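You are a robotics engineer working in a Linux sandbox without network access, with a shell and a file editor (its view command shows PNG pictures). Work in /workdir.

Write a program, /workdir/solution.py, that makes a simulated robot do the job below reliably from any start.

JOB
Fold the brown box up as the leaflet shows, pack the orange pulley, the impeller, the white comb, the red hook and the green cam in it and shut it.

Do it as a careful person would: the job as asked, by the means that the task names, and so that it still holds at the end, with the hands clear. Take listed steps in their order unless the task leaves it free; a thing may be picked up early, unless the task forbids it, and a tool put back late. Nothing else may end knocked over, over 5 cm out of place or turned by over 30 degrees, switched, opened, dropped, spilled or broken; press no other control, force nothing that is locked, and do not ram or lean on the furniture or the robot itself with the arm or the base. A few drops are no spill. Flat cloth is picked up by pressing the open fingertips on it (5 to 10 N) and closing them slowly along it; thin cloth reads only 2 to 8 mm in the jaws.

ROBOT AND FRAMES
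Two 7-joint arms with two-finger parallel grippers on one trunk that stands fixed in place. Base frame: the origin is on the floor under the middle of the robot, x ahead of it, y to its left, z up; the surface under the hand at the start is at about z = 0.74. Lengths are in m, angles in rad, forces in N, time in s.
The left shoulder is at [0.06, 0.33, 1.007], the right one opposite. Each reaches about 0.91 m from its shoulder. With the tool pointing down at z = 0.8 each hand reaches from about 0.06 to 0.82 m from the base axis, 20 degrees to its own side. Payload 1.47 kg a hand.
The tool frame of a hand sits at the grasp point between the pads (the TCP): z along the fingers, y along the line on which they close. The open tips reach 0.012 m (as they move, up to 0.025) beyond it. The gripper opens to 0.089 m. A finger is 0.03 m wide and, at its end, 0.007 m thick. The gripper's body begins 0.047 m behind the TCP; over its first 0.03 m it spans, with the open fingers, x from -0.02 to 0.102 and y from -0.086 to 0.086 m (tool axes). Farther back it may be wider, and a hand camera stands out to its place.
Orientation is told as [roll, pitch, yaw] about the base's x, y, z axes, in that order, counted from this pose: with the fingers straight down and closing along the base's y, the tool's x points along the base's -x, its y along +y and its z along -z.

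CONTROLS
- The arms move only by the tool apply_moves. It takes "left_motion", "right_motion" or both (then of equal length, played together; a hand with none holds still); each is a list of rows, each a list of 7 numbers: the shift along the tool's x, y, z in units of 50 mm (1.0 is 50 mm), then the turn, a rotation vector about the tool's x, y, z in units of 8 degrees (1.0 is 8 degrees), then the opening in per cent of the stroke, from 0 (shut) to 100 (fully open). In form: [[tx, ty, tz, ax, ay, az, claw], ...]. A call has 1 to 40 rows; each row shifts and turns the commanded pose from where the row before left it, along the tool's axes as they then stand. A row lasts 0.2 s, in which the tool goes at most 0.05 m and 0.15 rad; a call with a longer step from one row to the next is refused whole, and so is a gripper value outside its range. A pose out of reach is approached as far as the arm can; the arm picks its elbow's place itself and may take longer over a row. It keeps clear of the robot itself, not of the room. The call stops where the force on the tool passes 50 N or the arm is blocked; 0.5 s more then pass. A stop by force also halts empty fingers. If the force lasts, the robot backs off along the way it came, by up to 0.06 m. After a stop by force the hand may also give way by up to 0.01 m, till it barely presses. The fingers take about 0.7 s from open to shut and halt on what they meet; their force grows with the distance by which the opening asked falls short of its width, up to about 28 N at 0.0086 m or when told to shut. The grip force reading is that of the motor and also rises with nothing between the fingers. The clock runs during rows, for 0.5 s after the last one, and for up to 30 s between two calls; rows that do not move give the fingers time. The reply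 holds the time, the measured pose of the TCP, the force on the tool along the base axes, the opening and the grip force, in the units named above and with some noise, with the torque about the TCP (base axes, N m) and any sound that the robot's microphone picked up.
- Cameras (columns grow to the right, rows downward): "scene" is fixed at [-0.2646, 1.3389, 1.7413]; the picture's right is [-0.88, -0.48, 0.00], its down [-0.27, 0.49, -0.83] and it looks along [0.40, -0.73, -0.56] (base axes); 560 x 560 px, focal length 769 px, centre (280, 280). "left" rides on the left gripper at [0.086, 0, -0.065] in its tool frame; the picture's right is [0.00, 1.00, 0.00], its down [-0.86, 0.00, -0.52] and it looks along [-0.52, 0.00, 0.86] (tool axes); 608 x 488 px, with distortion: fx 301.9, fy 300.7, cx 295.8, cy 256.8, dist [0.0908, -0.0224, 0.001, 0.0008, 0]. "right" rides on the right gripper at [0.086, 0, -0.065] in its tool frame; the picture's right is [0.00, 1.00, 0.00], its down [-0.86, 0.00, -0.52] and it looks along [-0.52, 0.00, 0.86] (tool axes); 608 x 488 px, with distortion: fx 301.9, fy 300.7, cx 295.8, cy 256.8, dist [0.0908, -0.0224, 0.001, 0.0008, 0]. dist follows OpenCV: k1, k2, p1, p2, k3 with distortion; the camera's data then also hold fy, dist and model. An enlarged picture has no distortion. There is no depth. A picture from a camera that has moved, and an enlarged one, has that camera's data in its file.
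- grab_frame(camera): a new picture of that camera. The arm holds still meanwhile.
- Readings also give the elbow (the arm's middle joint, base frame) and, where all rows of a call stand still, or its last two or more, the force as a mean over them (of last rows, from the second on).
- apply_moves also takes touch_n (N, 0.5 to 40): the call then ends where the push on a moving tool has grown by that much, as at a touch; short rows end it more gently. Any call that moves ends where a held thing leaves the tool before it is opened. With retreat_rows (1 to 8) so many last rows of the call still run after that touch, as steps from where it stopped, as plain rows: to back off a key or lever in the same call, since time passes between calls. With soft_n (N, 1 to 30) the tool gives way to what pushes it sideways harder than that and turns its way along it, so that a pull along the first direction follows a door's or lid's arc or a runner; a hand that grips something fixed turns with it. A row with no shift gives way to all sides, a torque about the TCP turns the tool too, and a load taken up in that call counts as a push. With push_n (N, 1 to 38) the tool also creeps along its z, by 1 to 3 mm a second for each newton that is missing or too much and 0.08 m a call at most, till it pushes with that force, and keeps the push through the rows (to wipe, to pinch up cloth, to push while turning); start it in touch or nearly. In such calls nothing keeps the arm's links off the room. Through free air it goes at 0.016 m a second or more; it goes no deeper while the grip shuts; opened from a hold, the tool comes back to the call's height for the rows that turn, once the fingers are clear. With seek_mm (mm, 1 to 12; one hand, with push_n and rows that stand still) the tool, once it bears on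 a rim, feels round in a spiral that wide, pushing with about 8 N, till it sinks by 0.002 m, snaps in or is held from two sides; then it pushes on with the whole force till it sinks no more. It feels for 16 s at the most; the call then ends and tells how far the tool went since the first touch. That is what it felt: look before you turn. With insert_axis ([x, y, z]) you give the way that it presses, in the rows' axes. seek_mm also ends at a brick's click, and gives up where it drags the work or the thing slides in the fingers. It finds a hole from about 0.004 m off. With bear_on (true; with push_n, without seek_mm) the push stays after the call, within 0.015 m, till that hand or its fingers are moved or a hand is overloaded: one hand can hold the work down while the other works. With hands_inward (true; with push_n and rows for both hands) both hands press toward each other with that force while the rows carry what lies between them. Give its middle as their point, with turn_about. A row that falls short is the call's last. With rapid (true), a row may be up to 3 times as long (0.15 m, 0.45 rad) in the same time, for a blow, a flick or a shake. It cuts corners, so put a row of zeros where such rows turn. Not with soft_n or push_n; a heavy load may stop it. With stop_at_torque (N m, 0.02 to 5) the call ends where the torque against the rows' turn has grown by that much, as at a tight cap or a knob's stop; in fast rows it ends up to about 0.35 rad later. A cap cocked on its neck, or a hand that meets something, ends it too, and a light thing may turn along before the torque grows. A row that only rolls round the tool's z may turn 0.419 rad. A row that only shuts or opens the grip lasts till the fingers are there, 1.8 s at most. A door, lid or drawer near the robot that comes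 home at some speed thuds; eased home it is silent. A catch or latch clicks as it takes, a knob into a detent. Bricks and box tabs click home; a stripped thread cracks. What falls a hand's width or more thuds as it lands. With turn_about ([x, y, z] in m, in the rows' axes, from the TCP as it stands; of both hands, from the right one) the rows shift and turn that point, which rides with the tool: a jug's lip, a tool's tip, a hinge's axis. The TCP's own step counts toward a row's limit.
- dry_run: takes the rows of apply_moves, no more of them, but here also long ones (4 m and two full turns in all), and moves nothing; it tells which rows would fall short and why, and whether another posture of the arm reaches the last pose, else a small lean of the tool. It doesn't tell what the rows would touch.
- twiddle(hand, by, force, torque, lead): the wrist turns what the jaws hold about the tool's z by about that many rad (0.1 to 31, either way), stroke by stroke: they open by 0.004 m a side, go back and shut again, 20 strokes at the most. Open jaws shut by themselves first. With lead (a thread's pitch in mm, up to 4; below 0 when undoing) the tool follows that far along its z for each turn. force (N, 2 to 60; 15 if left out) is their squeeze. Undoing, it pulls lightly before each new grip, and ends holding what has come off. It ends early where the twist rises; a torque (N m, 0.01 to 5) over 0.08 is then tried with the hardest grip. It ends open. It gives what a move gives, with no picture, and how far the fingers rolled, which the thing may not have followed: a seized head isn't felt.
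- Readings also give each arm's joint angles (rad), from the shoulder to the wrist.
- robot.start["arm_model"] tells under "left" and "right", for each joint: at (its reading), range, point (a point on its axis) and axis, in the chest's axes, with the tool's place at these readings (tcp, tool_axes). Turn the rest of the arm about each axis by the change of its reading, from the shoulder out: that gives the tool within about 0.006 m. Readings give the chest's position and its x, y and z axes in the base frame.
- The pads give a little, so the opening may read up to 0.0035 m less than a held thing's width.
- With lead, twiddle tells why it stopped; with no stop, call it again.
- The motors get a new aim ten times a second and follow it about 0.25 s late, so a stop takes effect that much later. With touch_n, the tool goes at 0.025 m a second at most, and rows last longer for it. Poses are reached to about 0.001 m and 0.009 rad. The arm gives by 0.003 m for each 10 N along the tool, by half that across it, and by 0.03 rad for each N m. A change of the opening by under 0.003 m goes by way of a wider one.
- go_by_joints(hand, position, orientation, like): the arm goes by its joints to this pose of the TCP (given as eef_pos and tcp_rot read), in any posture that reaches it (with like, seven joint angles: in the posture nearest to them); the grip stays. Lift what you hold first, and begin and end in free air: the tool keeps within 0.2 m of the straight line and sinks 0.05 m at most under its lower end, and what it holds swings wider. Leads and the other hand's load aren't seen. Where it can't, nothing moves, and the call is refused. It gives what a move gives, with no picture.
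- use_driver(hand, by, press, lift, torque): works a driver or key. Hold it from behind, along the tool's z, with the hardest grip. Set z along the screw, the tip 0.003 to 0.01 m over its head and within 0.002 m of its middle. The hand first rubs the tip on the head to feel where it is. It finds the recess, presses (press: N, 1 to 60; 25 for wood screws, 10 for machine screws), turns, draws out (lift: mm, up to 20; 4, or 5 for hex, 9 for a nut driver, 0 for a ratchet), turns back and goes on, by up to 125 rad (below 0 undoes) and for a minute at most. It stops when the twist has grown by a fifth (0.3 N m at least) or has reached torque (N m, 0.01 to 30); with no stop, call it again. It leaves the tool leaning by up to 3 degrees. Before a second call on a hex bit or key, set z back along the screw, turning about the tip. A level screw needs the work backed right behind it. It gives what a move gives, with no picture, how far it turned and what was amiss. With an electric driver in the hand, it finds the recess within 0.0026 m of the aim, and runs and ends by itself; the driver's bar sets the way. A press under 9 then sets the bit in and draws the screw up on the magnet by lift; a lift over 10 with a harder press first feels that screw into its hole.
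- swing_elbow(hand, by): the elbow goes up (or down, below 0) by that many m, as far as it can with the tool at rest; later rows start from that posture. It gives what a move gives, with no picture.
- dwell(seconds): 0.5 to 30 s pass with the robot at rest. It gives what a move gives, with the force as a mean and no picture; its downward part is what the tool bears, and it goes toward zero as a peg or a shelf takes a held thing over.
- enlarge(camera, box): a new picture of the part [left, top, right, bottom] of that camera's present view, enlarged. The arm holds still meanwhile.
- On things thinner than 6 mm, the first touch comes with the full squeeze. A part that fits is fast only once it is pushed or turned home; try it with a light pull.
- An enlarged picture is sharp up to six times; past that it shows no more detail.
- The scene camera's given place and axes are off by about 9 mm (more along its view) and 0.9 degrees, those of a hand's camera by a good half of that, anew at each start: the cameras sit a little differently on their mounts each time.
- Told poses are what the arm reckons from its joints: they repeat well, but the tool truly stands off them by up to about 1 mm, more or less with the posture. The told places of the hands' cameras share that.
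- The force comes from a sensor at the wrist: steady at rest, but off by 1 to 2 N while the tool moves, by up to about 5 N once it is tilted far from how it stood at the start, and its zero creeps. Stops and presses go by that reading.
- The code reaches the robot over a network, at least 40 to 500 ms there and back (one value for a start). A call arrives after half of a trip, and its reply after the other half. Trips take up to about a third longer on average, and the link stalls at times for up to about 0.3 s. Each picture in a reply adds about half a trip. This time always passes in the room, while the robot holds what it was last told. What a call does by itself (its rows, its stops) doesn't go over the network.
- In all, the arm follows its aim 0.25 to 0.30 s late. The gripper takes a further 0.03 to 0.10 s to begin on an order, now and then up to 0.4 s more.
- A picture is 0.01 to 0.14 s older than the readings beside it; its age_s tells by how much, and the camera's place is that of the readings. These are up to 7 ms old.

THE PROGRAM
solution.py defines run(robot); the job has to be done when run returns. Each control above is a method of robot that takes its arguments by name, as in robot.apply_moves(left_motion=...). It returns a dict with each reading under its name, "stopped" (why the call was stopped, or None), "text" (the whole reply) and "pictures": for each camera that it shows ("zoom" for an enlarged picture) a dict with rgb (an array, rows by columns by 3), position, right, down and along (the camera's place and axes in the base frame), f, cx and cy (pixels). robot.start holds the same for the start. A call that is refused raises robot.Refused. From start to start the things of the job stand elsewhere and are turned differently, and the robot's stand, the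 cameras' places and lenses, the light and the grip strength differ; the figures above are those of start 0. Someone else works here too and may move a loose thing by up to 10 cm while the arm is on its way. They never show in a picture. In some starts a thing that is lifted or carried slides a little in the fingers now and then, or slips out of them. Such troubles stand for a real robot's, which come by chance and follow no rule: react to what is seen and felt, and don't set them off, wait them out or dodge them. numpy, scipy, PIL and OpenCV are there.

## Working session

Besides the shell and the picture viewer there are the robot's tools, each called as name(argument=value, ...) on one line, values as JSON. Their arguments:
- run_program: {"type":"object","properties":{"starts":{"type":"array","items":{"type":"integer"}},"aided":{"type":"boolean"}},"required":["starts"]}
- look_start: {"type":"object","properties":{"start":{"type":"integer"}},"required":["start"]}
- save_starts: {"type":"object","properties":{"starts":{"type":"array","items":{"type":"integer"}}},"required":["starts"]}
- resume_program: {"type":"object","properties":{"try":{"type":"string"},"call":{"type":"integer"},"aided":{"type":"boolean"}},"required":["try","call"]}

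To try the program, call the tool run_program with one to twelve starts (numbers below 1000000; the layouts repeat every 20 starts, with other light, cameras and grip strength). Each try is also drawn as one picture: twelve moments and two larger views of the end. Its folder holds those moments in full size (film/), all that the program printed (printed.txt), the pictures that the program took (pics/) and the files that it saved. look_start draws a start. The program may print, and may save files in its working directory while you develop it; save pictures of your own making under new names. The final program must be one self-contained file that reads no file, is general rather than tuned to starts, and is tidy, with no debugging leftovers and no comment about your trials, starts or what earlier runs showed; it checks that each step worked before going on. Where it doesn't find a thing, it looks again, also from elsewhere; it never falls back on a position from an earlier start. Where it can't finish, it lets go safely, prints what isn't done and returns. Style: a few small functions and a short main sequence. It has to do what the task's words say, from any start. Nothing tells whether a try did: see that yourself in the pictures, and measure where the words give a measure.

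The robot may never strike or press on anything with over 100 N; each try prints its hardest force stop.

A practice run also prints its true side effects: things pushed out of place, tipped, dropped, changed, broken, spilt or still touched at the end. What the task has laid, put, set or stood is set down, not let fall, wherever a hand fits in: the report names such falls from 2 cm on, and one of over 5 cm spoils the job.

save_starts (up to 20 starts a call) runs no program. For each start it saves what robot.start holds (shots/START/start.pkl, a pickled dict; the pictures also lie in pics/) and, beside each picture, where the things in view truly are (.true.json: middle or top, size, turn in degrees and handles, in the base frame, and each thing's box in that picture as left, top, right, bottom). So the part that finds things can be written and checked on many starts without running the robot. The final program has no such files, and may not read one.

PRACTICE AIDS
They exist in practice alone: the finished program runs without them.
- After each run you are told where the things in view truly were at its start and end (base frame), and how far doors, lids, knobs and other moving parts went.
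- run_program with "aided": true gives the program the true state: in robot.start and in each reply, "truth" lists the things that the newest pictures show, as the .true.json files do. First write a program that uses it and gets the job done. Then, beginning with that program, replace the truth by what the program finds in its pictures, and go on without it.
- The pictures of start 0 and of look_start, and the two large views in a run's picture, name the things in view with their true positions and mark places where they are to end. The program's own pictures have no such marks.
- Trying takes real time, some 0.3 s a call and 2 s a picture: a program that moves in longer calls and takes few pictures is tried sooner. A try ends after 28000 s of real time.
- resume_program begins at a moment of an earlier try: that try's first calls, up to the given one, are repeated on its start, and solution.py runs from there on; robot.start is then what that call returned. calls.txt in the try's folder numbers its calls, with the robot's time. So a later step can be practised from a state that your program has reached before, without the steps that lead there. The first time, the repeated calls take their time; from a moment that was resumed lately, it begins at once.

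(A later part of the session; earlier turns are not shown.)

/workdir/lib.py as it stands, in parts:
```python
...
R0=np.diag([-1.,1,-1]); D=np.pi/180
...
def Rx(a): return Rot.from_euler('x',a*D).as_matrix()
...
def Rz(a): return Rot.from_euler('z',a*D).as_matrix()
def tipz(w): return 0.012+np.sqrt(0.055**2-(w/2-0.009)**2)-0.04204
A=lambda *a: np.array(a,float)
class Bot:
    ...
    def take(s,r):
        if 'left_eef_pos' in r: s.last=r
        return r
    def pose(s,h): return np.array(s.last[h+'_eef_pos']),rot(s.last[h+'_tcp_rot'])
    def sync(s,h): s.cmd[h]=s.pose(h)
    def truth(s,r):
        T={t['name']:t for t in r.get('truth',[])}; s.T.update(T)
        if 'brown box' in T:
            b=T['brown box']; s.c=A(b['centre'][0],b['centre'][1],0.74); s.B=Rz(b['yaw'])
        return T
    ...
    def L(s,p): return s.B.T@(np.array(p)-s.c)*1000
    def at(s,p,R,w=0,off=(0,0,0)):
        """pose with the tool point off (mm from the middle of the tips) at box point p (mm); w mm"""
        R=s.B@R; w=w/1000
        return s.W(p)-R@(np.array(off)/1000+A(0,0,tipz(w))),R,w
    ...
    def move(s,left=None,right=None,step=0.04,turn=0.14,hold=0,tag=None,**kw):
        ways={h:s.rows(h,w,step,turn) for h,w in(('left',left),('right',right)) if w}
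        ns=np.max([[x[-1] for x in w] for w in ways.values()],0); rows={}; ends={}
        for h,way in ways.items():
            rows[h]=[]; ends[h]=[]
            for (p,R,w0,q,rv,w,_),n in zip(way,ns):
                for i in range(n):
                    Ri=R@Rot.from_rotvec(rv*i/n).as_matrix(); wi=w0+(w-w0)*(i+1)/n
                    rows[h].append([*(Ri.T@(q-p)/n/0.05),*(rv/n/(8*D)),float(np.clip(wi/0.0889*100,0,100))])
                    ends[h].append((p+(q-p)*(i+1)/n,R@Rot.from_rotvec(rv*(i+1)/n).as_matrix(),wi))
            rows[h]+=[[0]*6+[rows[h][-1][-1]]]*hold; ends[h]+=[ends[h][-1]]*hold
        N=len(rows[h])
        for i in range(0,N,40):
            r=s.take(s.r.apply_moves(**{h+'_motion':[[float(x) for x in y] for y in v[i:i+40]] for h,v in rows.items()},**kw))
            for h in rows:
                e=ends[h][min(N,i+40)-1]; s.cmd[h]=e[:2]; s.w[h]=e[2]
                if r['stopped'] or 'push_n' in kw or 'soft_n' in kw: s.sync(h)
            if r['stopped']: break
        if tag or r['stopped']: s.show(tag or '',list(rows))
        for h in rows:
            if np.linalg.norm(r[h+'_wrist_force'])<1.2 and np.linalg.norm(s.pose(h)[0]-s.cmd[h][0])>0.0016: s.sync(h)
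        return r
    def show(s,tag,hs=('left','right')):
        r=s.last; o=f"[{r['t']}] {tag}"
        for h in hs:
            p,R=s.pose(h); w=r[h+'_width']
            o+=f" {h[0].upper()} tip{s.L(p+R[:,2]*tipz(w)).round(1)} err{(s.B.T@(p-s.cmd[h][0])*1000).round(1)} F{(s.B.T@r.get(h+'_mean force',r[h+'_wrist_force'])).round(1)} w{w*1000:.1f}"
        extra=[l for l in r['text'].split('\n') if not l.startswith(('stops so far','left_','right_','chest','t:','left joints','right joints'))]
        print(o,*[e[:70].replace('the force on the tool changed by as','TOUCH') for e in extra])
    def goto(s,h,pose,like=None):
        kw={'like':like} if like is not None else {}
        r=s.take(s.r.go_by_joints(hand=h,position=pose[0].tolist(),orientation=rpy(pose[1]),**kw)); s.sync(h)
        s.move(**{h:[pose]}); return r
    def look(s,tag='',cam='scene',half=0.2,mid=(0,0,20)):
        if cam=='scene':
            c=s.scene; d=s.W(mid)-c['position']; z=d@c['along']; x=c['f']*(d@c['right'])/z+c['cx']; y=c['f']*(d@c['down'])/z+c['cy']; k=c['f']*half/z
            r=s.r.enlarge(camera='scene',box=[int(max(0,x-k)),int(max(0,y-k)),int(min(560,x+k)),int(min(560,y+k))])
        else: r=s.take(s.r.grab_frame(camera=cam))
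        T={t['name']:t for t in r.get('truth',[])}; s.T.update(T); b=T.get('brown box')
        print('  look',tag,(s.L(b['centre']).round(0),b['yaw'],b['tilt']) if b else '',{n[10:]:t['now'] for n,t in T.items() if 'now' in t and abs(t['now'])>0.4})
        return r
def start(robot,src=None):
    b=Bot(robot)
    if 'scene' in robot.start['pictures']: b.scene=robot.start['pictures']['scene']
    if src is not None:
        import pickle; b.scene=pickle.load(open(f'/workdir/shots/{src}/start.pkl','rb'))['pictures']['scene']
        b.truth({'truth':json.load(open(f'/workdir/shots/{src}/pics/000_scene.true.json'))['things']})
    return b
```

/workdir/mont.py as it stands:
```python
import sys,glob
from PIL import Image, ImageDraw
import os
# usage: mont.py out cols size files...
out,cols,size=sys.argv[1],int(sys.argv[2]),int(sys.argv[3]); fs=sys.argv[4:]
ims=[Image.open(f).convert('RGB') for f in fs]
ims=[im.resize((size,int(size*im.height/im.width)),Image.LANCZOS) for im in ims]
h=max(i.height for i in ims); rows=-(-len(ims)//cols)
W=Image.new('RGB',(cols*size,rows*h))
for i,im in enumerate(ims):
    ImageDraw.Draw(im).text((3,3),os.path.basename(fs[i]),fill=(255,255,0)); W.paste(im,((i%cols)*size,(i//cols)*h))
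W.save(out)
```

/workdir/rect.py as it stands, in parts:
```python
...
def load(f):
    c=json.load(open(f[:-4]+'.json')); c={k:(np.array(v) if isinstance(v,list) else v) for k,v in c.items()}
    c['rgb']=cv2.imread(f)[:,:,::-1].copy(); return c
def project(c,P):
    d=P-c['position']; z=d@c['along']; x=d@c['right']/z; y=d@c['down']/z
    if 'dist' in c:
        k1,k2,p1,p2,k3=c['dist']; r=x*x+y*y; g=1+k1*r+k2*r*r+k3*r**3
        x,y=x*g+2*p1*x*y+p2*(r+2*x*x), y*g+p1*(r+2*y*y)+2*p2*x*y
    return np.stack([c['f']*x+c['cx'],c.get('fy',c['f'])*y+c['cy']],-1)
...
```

```bash
cd /workdir
cat > top.py <<'E'
import pickle,json,numpy as np,cv2
from rect import project
s=0.0025; xs=np.arange(0.9,0.05,-s); ys=np.arange(0.62,-0.38,-s)
P=np.stack(np.broadcast_arrays(xs[:,None],ys[None,:],0.742),-1)
tiles=[]
for k in range(20):
    c=pickle.load(open(f'shots/{k}/start.pkl','rb'))['pictures']['scene']; m=project(c,P).astype(np.float32)
    im=cv2.remap(c['rgb'],m[...,0]-.5,m[...,1]-.5,cv2.INTER_LINEAR)
    for x in np.arange(0.1,0.9,0.1):
        for y in np.arange(-0.3,0.61,0.1): cv2.circle(im,(int((0.62-y)/s),int((0.9-x)/s)),3 if abs(y)<1e-6 and abs(x-0.4)<1e-6 else 1,(255,255,0),-1)
    cv2.putText(im,str(k),(5,20),0,0.7,(0,255,0),2); tiles.append(im)
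cv2.imwrite('pics/a.png',np.vstack([np.hstack(tiles[i:i+5]) for i in range(0,20,5)])[:,:,::-1])
E
python3 top.py
```

```text
(no output)
```

View /workdir/pics/a.png

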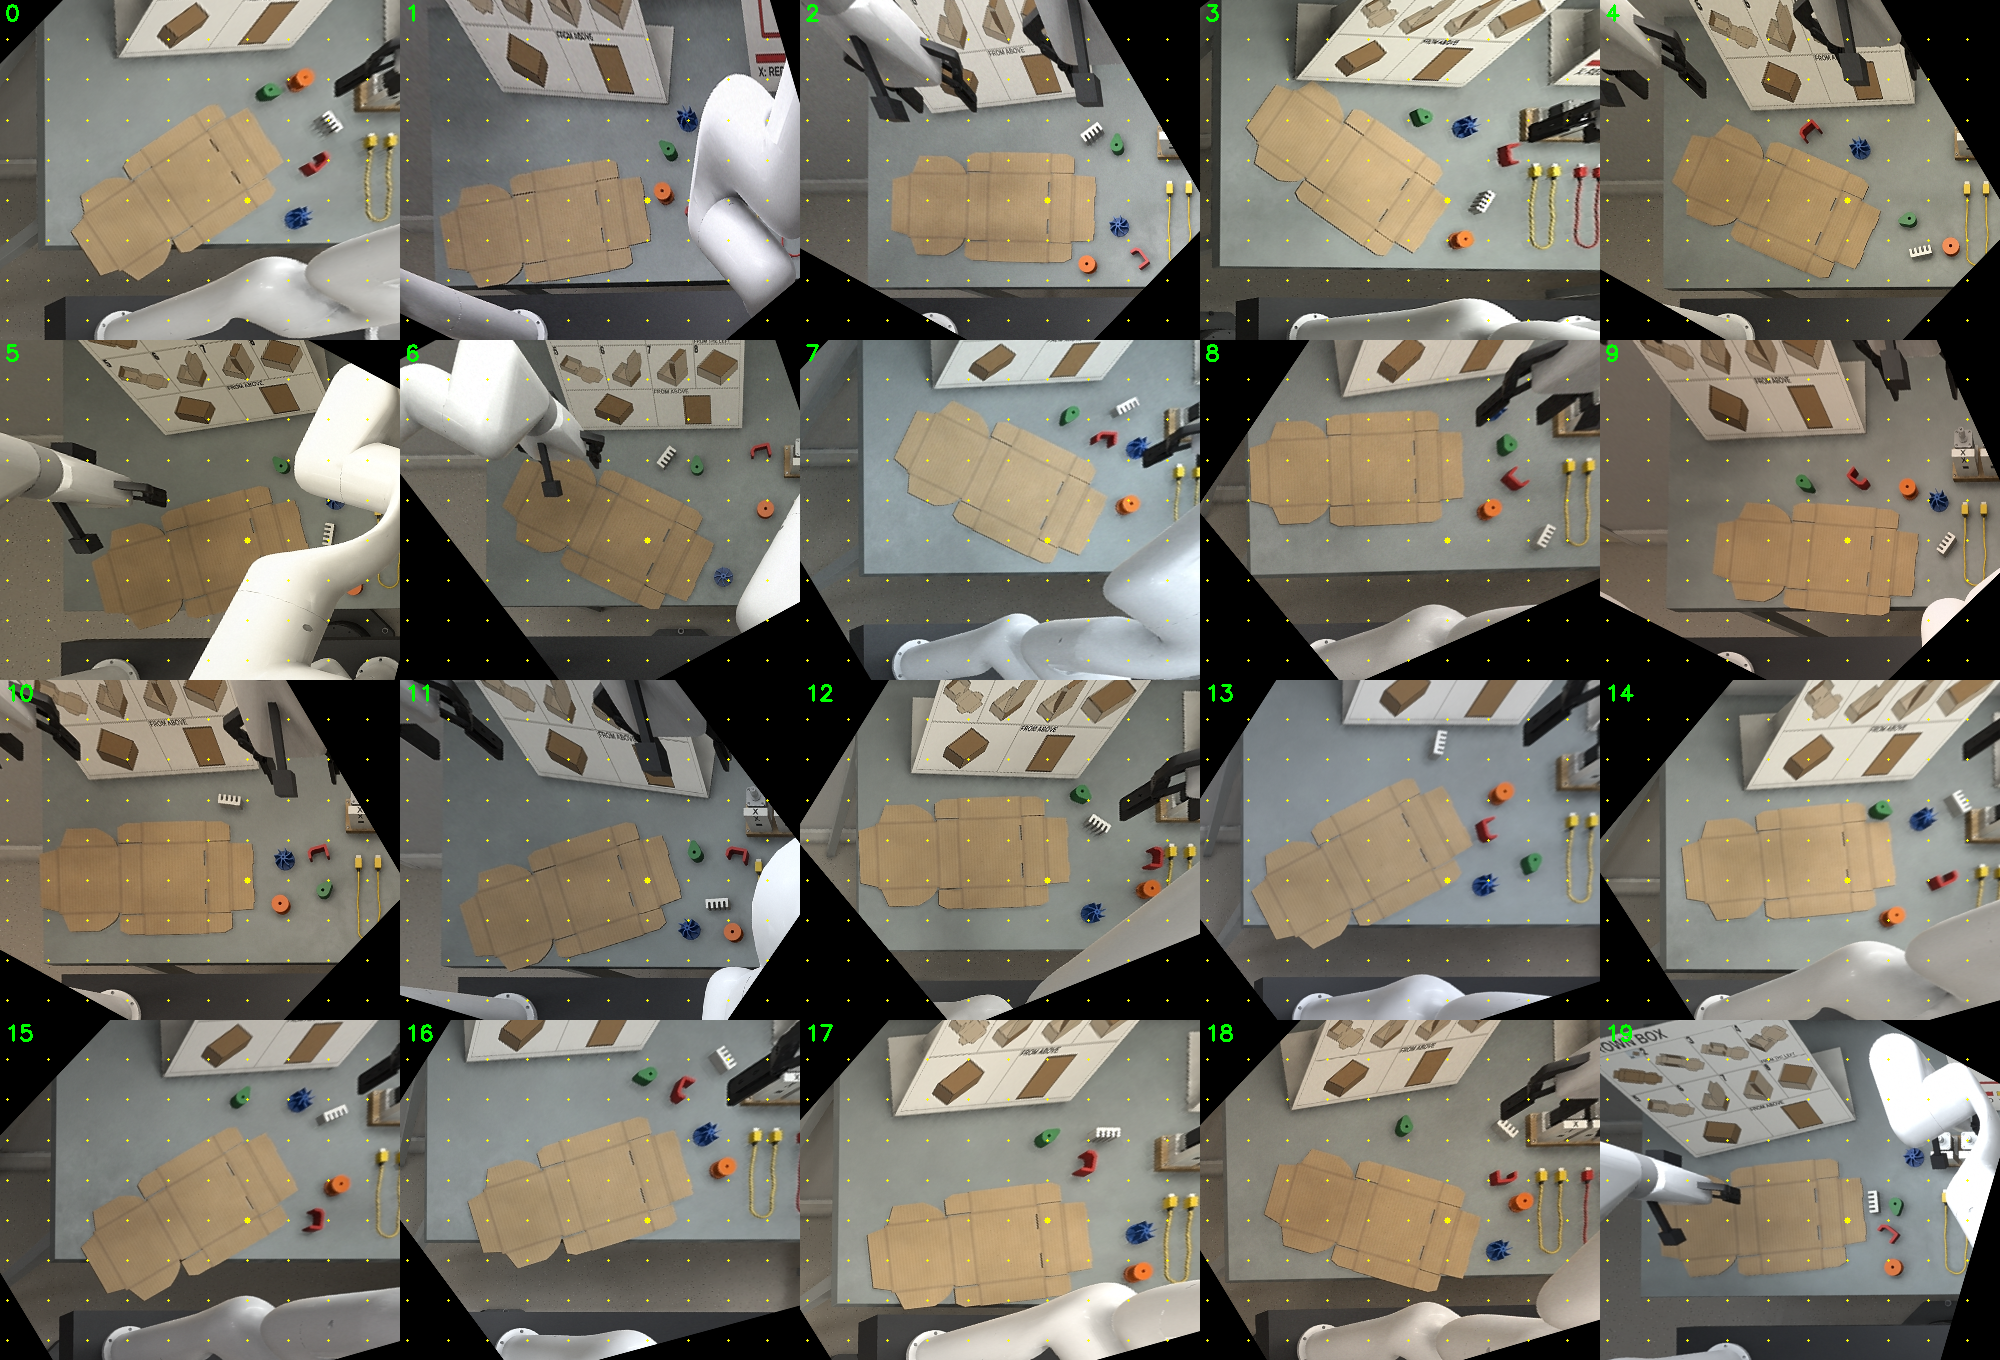

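```bash
cd /workdir
python3 - <<'E'
s=open('/workdir/lib.py').read()
s=s.replace("""                if r['stopped'] or 'push_n' in kw or 'soft_n' in kw: s.sync(h)
""","""                if r['stopped']: s.sync(h)
                elif 'push_n' in kw:
                    ax=e[1]@np.array(kw.get('insert_axis',[0,0,1.])); want=s.pose(h)[0]-0.0003*np.array(r[h+'_wrist_force'])
                    s.cmd[h]=(e[0]+ax*(ax@(want-e[0])),e[1])
""")
s=s.replace("def look(s,tag='',cam='scene',half=0.2,mid=(0,0,20)):","def look(s,tag='',cam='scene',half=0.2,mid=(0,0,20),set=False):")
s=s.replace("""abs(t['now'])>0.4})
""","""abs(t['now'])>0.9})
        if set: s.truth(r)
""")
s=s.replace("""    def goto(s""","""    def tip(s,h,off=(0,0,0),cmd=False):
        p,R=s.cmd[h] if cmd else s.pose(h); return s.L(p+R@(np.array(off)/1000+A(0,0,tipz(s.w[h]))))
    def push(s,h,d,n,way=None,hold=4,**kw):
        return s.move(**{h:way or [(*s.cmd[h],s.w[h])]},hold=hold,push_n=n,insert_axis=(s.cmd[h][1].T@s.B@np.array(d,float)).tolist(),**kw)
    def spin(s,h,a):
        n=int(np.ceil(abs(a)*D/0.41)); s.take(s.r.apply_moves(**{h+'_motion':[[0,0,0,0,0,a/n/8,min(100,s.w[h]/0.000889)]]*n})); s.sync(h)
    def goto(s""")
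open('/workdir/lib.py','w').write(s)
E
cat > steps.py <<'E'
from lib import *
UP={'left':R0,'right':Rz(180)@R0}; SIDE={'left':1,'right':-1}; OTHER={'left':'right','right':'left'}
def lean(h,a): return Rx(-SIDE[h]*a)@UP[h]
def bear(b,h):
    b.push(h,(0,0,-1),25,hold=6,bear_on=True,tag='bear')
def side(b,s):
    h='left' if s<0 else 'right'; o=OTHER[h]; R=UP[h]; Ro=lean(o,20)
    b.move(**{h:[b.at((s*162,0,75),R),b.at((s*162,0,3),R)],o:[b.at((-s*45,0,75),Ro),b.at((-s*45,0,6),Ro)]},tag='down')
    bear(b,o)
    b.push(h,(0,0,-1),2,hold=3,tag='table')
    b.push(h,(-s,0,0),14,hold=7,tag='edge')
    p=b.tip(h,cmd=True); z0=b.tip(h)[2]
    way=[b.at((p[0]-s*53*(1-np.cos(a*D)),0,p[2]+53*np.sin(a*D)),R) for a in np.arange(2,41,2.)]
    b.push(h,(-s,0,0),14,way,hold=1,tag='rise'); b.look()
    q=b.tip(h); hinge=q[0]-s*np.sqrt(53**2-(q[2]-z0)**2); print('hinge',hinge+-s*15)
    b.move(**{h:[b.at((hinge+s*47*np.cos(a*D),0,z0+47*np.sin(a*D)),R) for a in np.arange(48,146,6.)]},hold=1,tag='over'); b.look()
    b.move(**{h:[b.at((hinge+s*20,0,75),R)]},step=0.015,tag='free'); b.look(set=True)
def ear(b,h,s):
    e=SIDE[h]; R=UP[h]; hu,hv=s*93,e*78.5; way=[]
    for a in np.arange(-25,181,15.):
        d=A(-s*np.sin(a*D),e*np.cos(a*D)); n=A(s*np.cos(a*D),e*np.sin(a*D))
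        c=A(hu,hv)+42*d+n*(1.5+15*abs(n[0])+7*abs(n[1]))
        way.append(b.at((*c,20),R))
    first=b.L(way[0][0]); b.move(**{h:[b.at((*first[:2],80),R),way[0]]})
    b.move(**{h:way[1:]},hold=1,tag='ear'); b.look()
    c=b.tip(h); b.move(**{h:[b.at((c[0]-s*25,c[1]-e*15,25),R),b.at((c[0]-s*25,c[1]-e*15,80),R)]}); b.look()
def ears(b,h):
    o=OTHER[h]; Ro=lean(o,20); e=SIDE[h]
    b.move(**{h:[b.at((b.tip(h)[0],e*60,90),UP[h]),b.at((0,e*130,90),UP[h])],o:[b.at((b.tip(o)[0],-e*60,90),Ro),b.at((0,-e*50,90),Ro)]})
    b.move(**{o:[b.at((0,-e*50,6),Ro)]}); bear(b,o)
    for s in (-1,1): ear(b,h,s)
E
cat > solution.py <<'E'
import sys; sys.path.insert(0,'/workdir')
from steps import *
def run(robot):
    b=start(robot)
    b.move(left=[b.at((-130,50,150),R0,0)],right=[b.at((45,-200,200),R0,0)])
    b.spin('right',180); b.show('spun')
    side(b,-1)
    b.move(right=[b.at((45,0,75),lean('right',20))])
    side(b,1)
    b.move(left=[b.at((-45,0,80),lean('left',20))])
    ears(b,'left')
    b.move(right=[b.at((0,-50,90),lean('right',20))])
    ears(b,'right')
    b.look(set=True)
E
```

```text
(no output)
```

run_program(starts=[2], aided=true)

```text
start 2: the program ran to its end; ended at 91 s after 52 calls; force stops 0; side effects: order box is still touched; picture: runs/014_start2/film.png
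truly, at the start (base frame, m): brown box middle [0.393, 0.109, 0.741], turned -2.0 degrees; orange pulley middle [0.243, -0.071, 0.748], turned 82.0 degrees; brown box inside top [0.393, 0.111, 0.743], turned -2.0 degrees; impeller middle [0.341, -0.149, 0.748], turned -36.0 degrees; white comb middle [0.573, -0.081, 0.748], turned 126.0 degrees; red hook middle [0.26, -0.201, 0.748], turned 37.0 degrees; green cam middle [0.546, -0.144, 0.748], turned -4.0 degrees; brown box right side middle [0.506, 0.106, 0.741], turned to -0.0 degrees (shut 90.0, open 0.0); brown box right front ear middle [0.503, -0.001, 0.741], turned to -0.0 degrees (shut 90.0, open 0.0); brown box front wall middle [0.39, 0.001, 0.741], turned to -0.0 degrees (shut 90.0, open 0.0); brown box right back ear middle [0.509, 0.214, 0.741], turned to 0.0 degrees (shut 90.0, open 0.0); brown box back wall middle [0.396, 0.218, 0.741], turned to -0.0 degrees (shut 90.0, open 0.0); brown box wall top middle [0.389, -0.029, 0.741], turned to -0.0 degrees (shut 90.0, open 0.0); brown box inner wall middle [0.388, -0.058, 0.741], turned to -0.0 degrees (shut 90.0, open 0.0); brown box left side middle [0.28, 0.113, 0.741], turned to -0.0 degrees (shut 90.0, open 0.0); brown box left front ear middle [0.277, 0.005, 0.741], turned to -0.0 degrees (shut 90.0, open 0.0)
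truly, at the end (base frame, m): brown box middle [0.405, 0.112, 0.741], turned -5.0 degrees; orange pulley middle [0.243, -0.071, 0.748], turned 82.0 degrees; brown box inside top [0.405, 0.113, 0.743], turned -5.0 degrees; impeller middle [0.341, -0.149, 0.748], turned -36.0 degrees; white comb middle [0.573, -0.081, 0.748], turned 126.0 degrees; red hook middle [0.26, -0.201, 0.748], turned 37.0 degrees; green cam middle [0.546, -0.144, 0.748], turned -4.0 degrees; brown box back wall middle [0.414, 0.22, 0.741], turned to 0.2 degrees (shut 90.0, open 0.0); brown box right back ear middle [0.497, 0.183, 0.781], turned to 89.0 degrees (shut 90.0, open 0.0); brown box right side middle [0.511, 0.103, 0.76], turned to 43.5 degrees (shut 90.0, open 0.0); brown box left side middle [0.293, 0.121, 0.748], turned to 13.9 degrees (shut 90.0, open 0.0); brown box right front ear middle [0.503, -0.004, 0.759], turned to -2.7 degrees (shut 90.0, open 0.0); brown box front wall middle [0.396, 0.004, 0.742], turned to 0.4 degrees (shut 90.0, open 0.0); brown box lid middle [0.422, 0.322, 0.742], turned to -0.2 degrees (shut 90.0, open 0.0); brown box wall top middle [0.394, -0.026, 0.742], turned to -0.0 degrees (shut 90.0, open 0.0); brown box inner wall middle [0.392, -0.055, 0.742], turned to -0.0 degrees (shut 90.0, open 0.0)
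truly, parts that move: brown box right side turns from 90 (shut) to 0 (open) degrees: -0 at the start, -0 to 142.1 on the way, 43.5 at the end; brown box right front ear turns from 90 (shut) to 0 (open) degrees: -0 at the start, -14.4 to 0.2 on the way, -2.7 at the end; brown box front wall turns from 90 (shut) to 0 (open) degrees: -0 at the start, -0 to 0.4 on the way, 0.4 at the end; brown box right back ear turns from 90 (shut) to 0 (open) degrees: 0 at the start, -14.4 to 166.7 on the way, 89 at the end; brown box back wall turns from 90 (shut) to 0 (open) degrees: -0 at the start, -0 to 0.2 on the way, 0.2 at the end; brown box wall top turns from 90 (shut) to 0 (open) degrees: -0 at the start, -0 to -0 on the way, -0 at the end; brown box inner wall turns from 90 (shut) to 0 (open) degrees: -0 at the start, -0 to -0 on the way, -0 at the end; brown box left side turns from 90 (shut) to 0 (open) degrees: -0 at the start, -0 to 37.3 on the way, 13.9 at the end
-0.    6.1] err[ 1.1 -0.   0.1] F[ 0.2 -0.1  0.5] w0.0 R tip[162.1  -0.3   2.4] err[-0.1 -0.3 -0.6] F[-0.2 -0.3 -0.2] w0.0
[30.4] bear L tip[-43.6  -0.3   3.4] err[ 1.5 -0.2  7.9] F[-7.7  3.9 23.3] w0.0
[31.8] table R tip[161.8   0.4   1.1] err[-0.3  0.4  0.8] F[-0.5 -0.3  1.2] w0.0
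[34.1] edge R tip[154.3  -1.6   2.6] err[ 4.1 -1.7  2.3] F[10.7  2.2  0.5] w0.0
[38.9] rise R tip[139.3  -2.5  38.7] err[ 3.2 -2.6  4.4] F[10.6 -0.4  4.8] w0.0
  look  (array([-1., -2.,  1.]), -2.0, 0) {'right side': 45.0, 'left side': 13.9}
hinge 85.46610981576418
[43.3] over R tip[63.6 -0.9 33.6] err[ 0.7 -1.   3.4] F[ 7.8 -0.3  5.6] w0.0
  look  (array([-1., -2.,  1.]), -2.0, 0) {'right side': 142.1, 'left side': 13.9, 'right back ear': -14.4, 'right front ear': -14.4}
[45.2] free R tip[115.6  -0.5  73.3] err[-4.9 -0.5 -1.7] F[-0.4 -0.2  0.2] w0.0
  look  (array([ 0., -2.,  1.]), -2.0, 0) {'left side': 13.9, 'right side': 72.7, 'right back ear': -1.8, 'right front ear': -1.8}
[53.1] bear R tip[  1.  -48.1   3.7] err[1.  1.6 7.4] F[-5.5 -5.5 19.7] w0.0
[58.5] ear L tip[-68.3  39.6  21.3] err[ 0.3 -0.7  1.3] F[0.2 0.1 0. ] w0.0
  look  (array([1., 1., 1.]), -2.0, 0) {'left side': 13.9, 'right front ear': -1.8, 'right side': 72.7}
  look  (array([1., 1., 1.]), -2.0, 0) {'right front ear': -1.8, 'right side': 72.7, 'left side': 13.9}
[67.0] ear L tip[68.2 41.2 19.7] err[-0.4  1.  -0.3] F[-0.4 -0.1  0.4] w0.0
  look  (array([1., 2., 1.]), -2.0, 0) {'right back ear': 166.3, 'right side': 65.6, 'right front ear': -1.8, 'left side': 13.9}
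  look  (array([1., 2., 1.]), -2.0, 0) {'right back ear': 89.3, 'right side': 65.6, 'right front ear': -1.8, 'left side': 13.9}
[76.2] bear L tip[ 0.8 49.5  3.2] err[ 0.8 -0.3  7.3] F[-6.1  4.7 21.6] w0.0
[82.2] ear R tip[-67.9 -40.2  19.1] err[ 0.5 -0.1 -0.9] F[-0.3 -0.   0. ] w0.0
  look  (array([3., 0., 1.]), -2.0, 0) {'left side': 13.9, 'right back ear': 89.1, 'right side': 65.6}
  look  (array([3., 0., 1.]), -2.0, 0) {'right back ear': 89.1, 'right side': 65.6, 'left side': 13.9}
[89.2] ear R tip[ 68.4 -39.4  18.8] err[-0.2  0.7 -1.2] F[-0.2 -0.2  0. ] w0.0
  look  (array([-1.,  1.,  1.]), -5.0, 0) {'right side': 43.5, 'right front ear': -2.7, 'right back ear': 89.0, 'left side': 13.9}
  look  (array([-1.,  1.,  1.]), -5.0, 0) {'right back ear': 89.0, 'right side': 43.5, 'left side': 13.9, 'right front ear': -2.7}
  look  (array([-1.,  1.,  1.]), -5.0, 0) {'right back ear': 89.0, 'right side': 43.5, 'left side': 13.9, 'right front ear': -2.7}
```

```bash
cd /workdir; head -14 runs/014_start2/printed.txt; python3 mont.py pics/a.png 4 400 $(ls runs/014_start2/pics/*_zoom.png | sed -n '1p;2p;4p;5p;9p;10p;13p;14p')
```

```text
[4.8] spun L tip[-129.1   49.3  150. ] err[ 0.9 -0.7 -0. ] F[-0.   0.1  0.1] w0.0 R tip[  45.  -200.3  199.9] err[0. 0. 0.] F[-0.4 -0.   0.1] w0.0
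[7.8] down L tip[-161.5   -0.3    3.3] err[ 0.5 -0.3  0.3] F[0.1 0.  0.1] w0.0 R tip[44.4  1.7  6.5] err[-0.6  1.6  0.4] F[-0.2 -0.  -0.2] w0.0
[10.0] bear R tip[46.1  3.1  3.8] err[1.7 1.2 7.4] F[-5.8 -5.8 19.3] w0.0
[11.4] table L tip[-161.3    0.1    0.3] err[0.7 0.1 0. ] F[0.  0.  0.2] w0.0
[13.6] edge L tip[-147.     1.4    0.2] err[-3.6  1.3 -0.1] F[-8.6  0.3  4.3] w0.0
[18.4] rise L tip[-133.9    3.    32.5] err[-3.8  2.7 -1.8] F[-12.8   2.2   4.3] w0.0
  look  (array([10.,  4.,  1.]), -2.0, 0) {'left side': 37.3}
hinge -76.84592478269177
[22.4] over L tip[-56.6  -0.1  33.9] err[-2.7 -0.1  6.1] F[-0.1 -0.  -0.1] w0.0 left hand out of reach, approached as far as the arm can: row 16 (row 
  look  (array([13.,  4.,  1.]), -1.0, 0) {'left side': 13.9}
[24.1] free L tip[-113.4   -0.1   74. ] err[-1.6 -0.1 -1. ] F[0.2 0.1 0.2] w0.0
  look  (array([13.,  4.,  1.]), -1.0, 0) {'left side': 13.9}
[28.4] down L tip[-43.9  -0.    6.1] err[ 1.1 -0.   0.1] F[ 0.2 -0.1  0.5] w0.0 R tip[162.1  -0.3   2.4] err[-0.1 -0.3 -0.6] F[-0.2 -0.3 -0.2] w0.0
[30.4] bear L tip[-43.6  -0.3   3.4] err[ 1.5 -0.2  7.9] F[-7.7  3.9 23.3] w0.0
```

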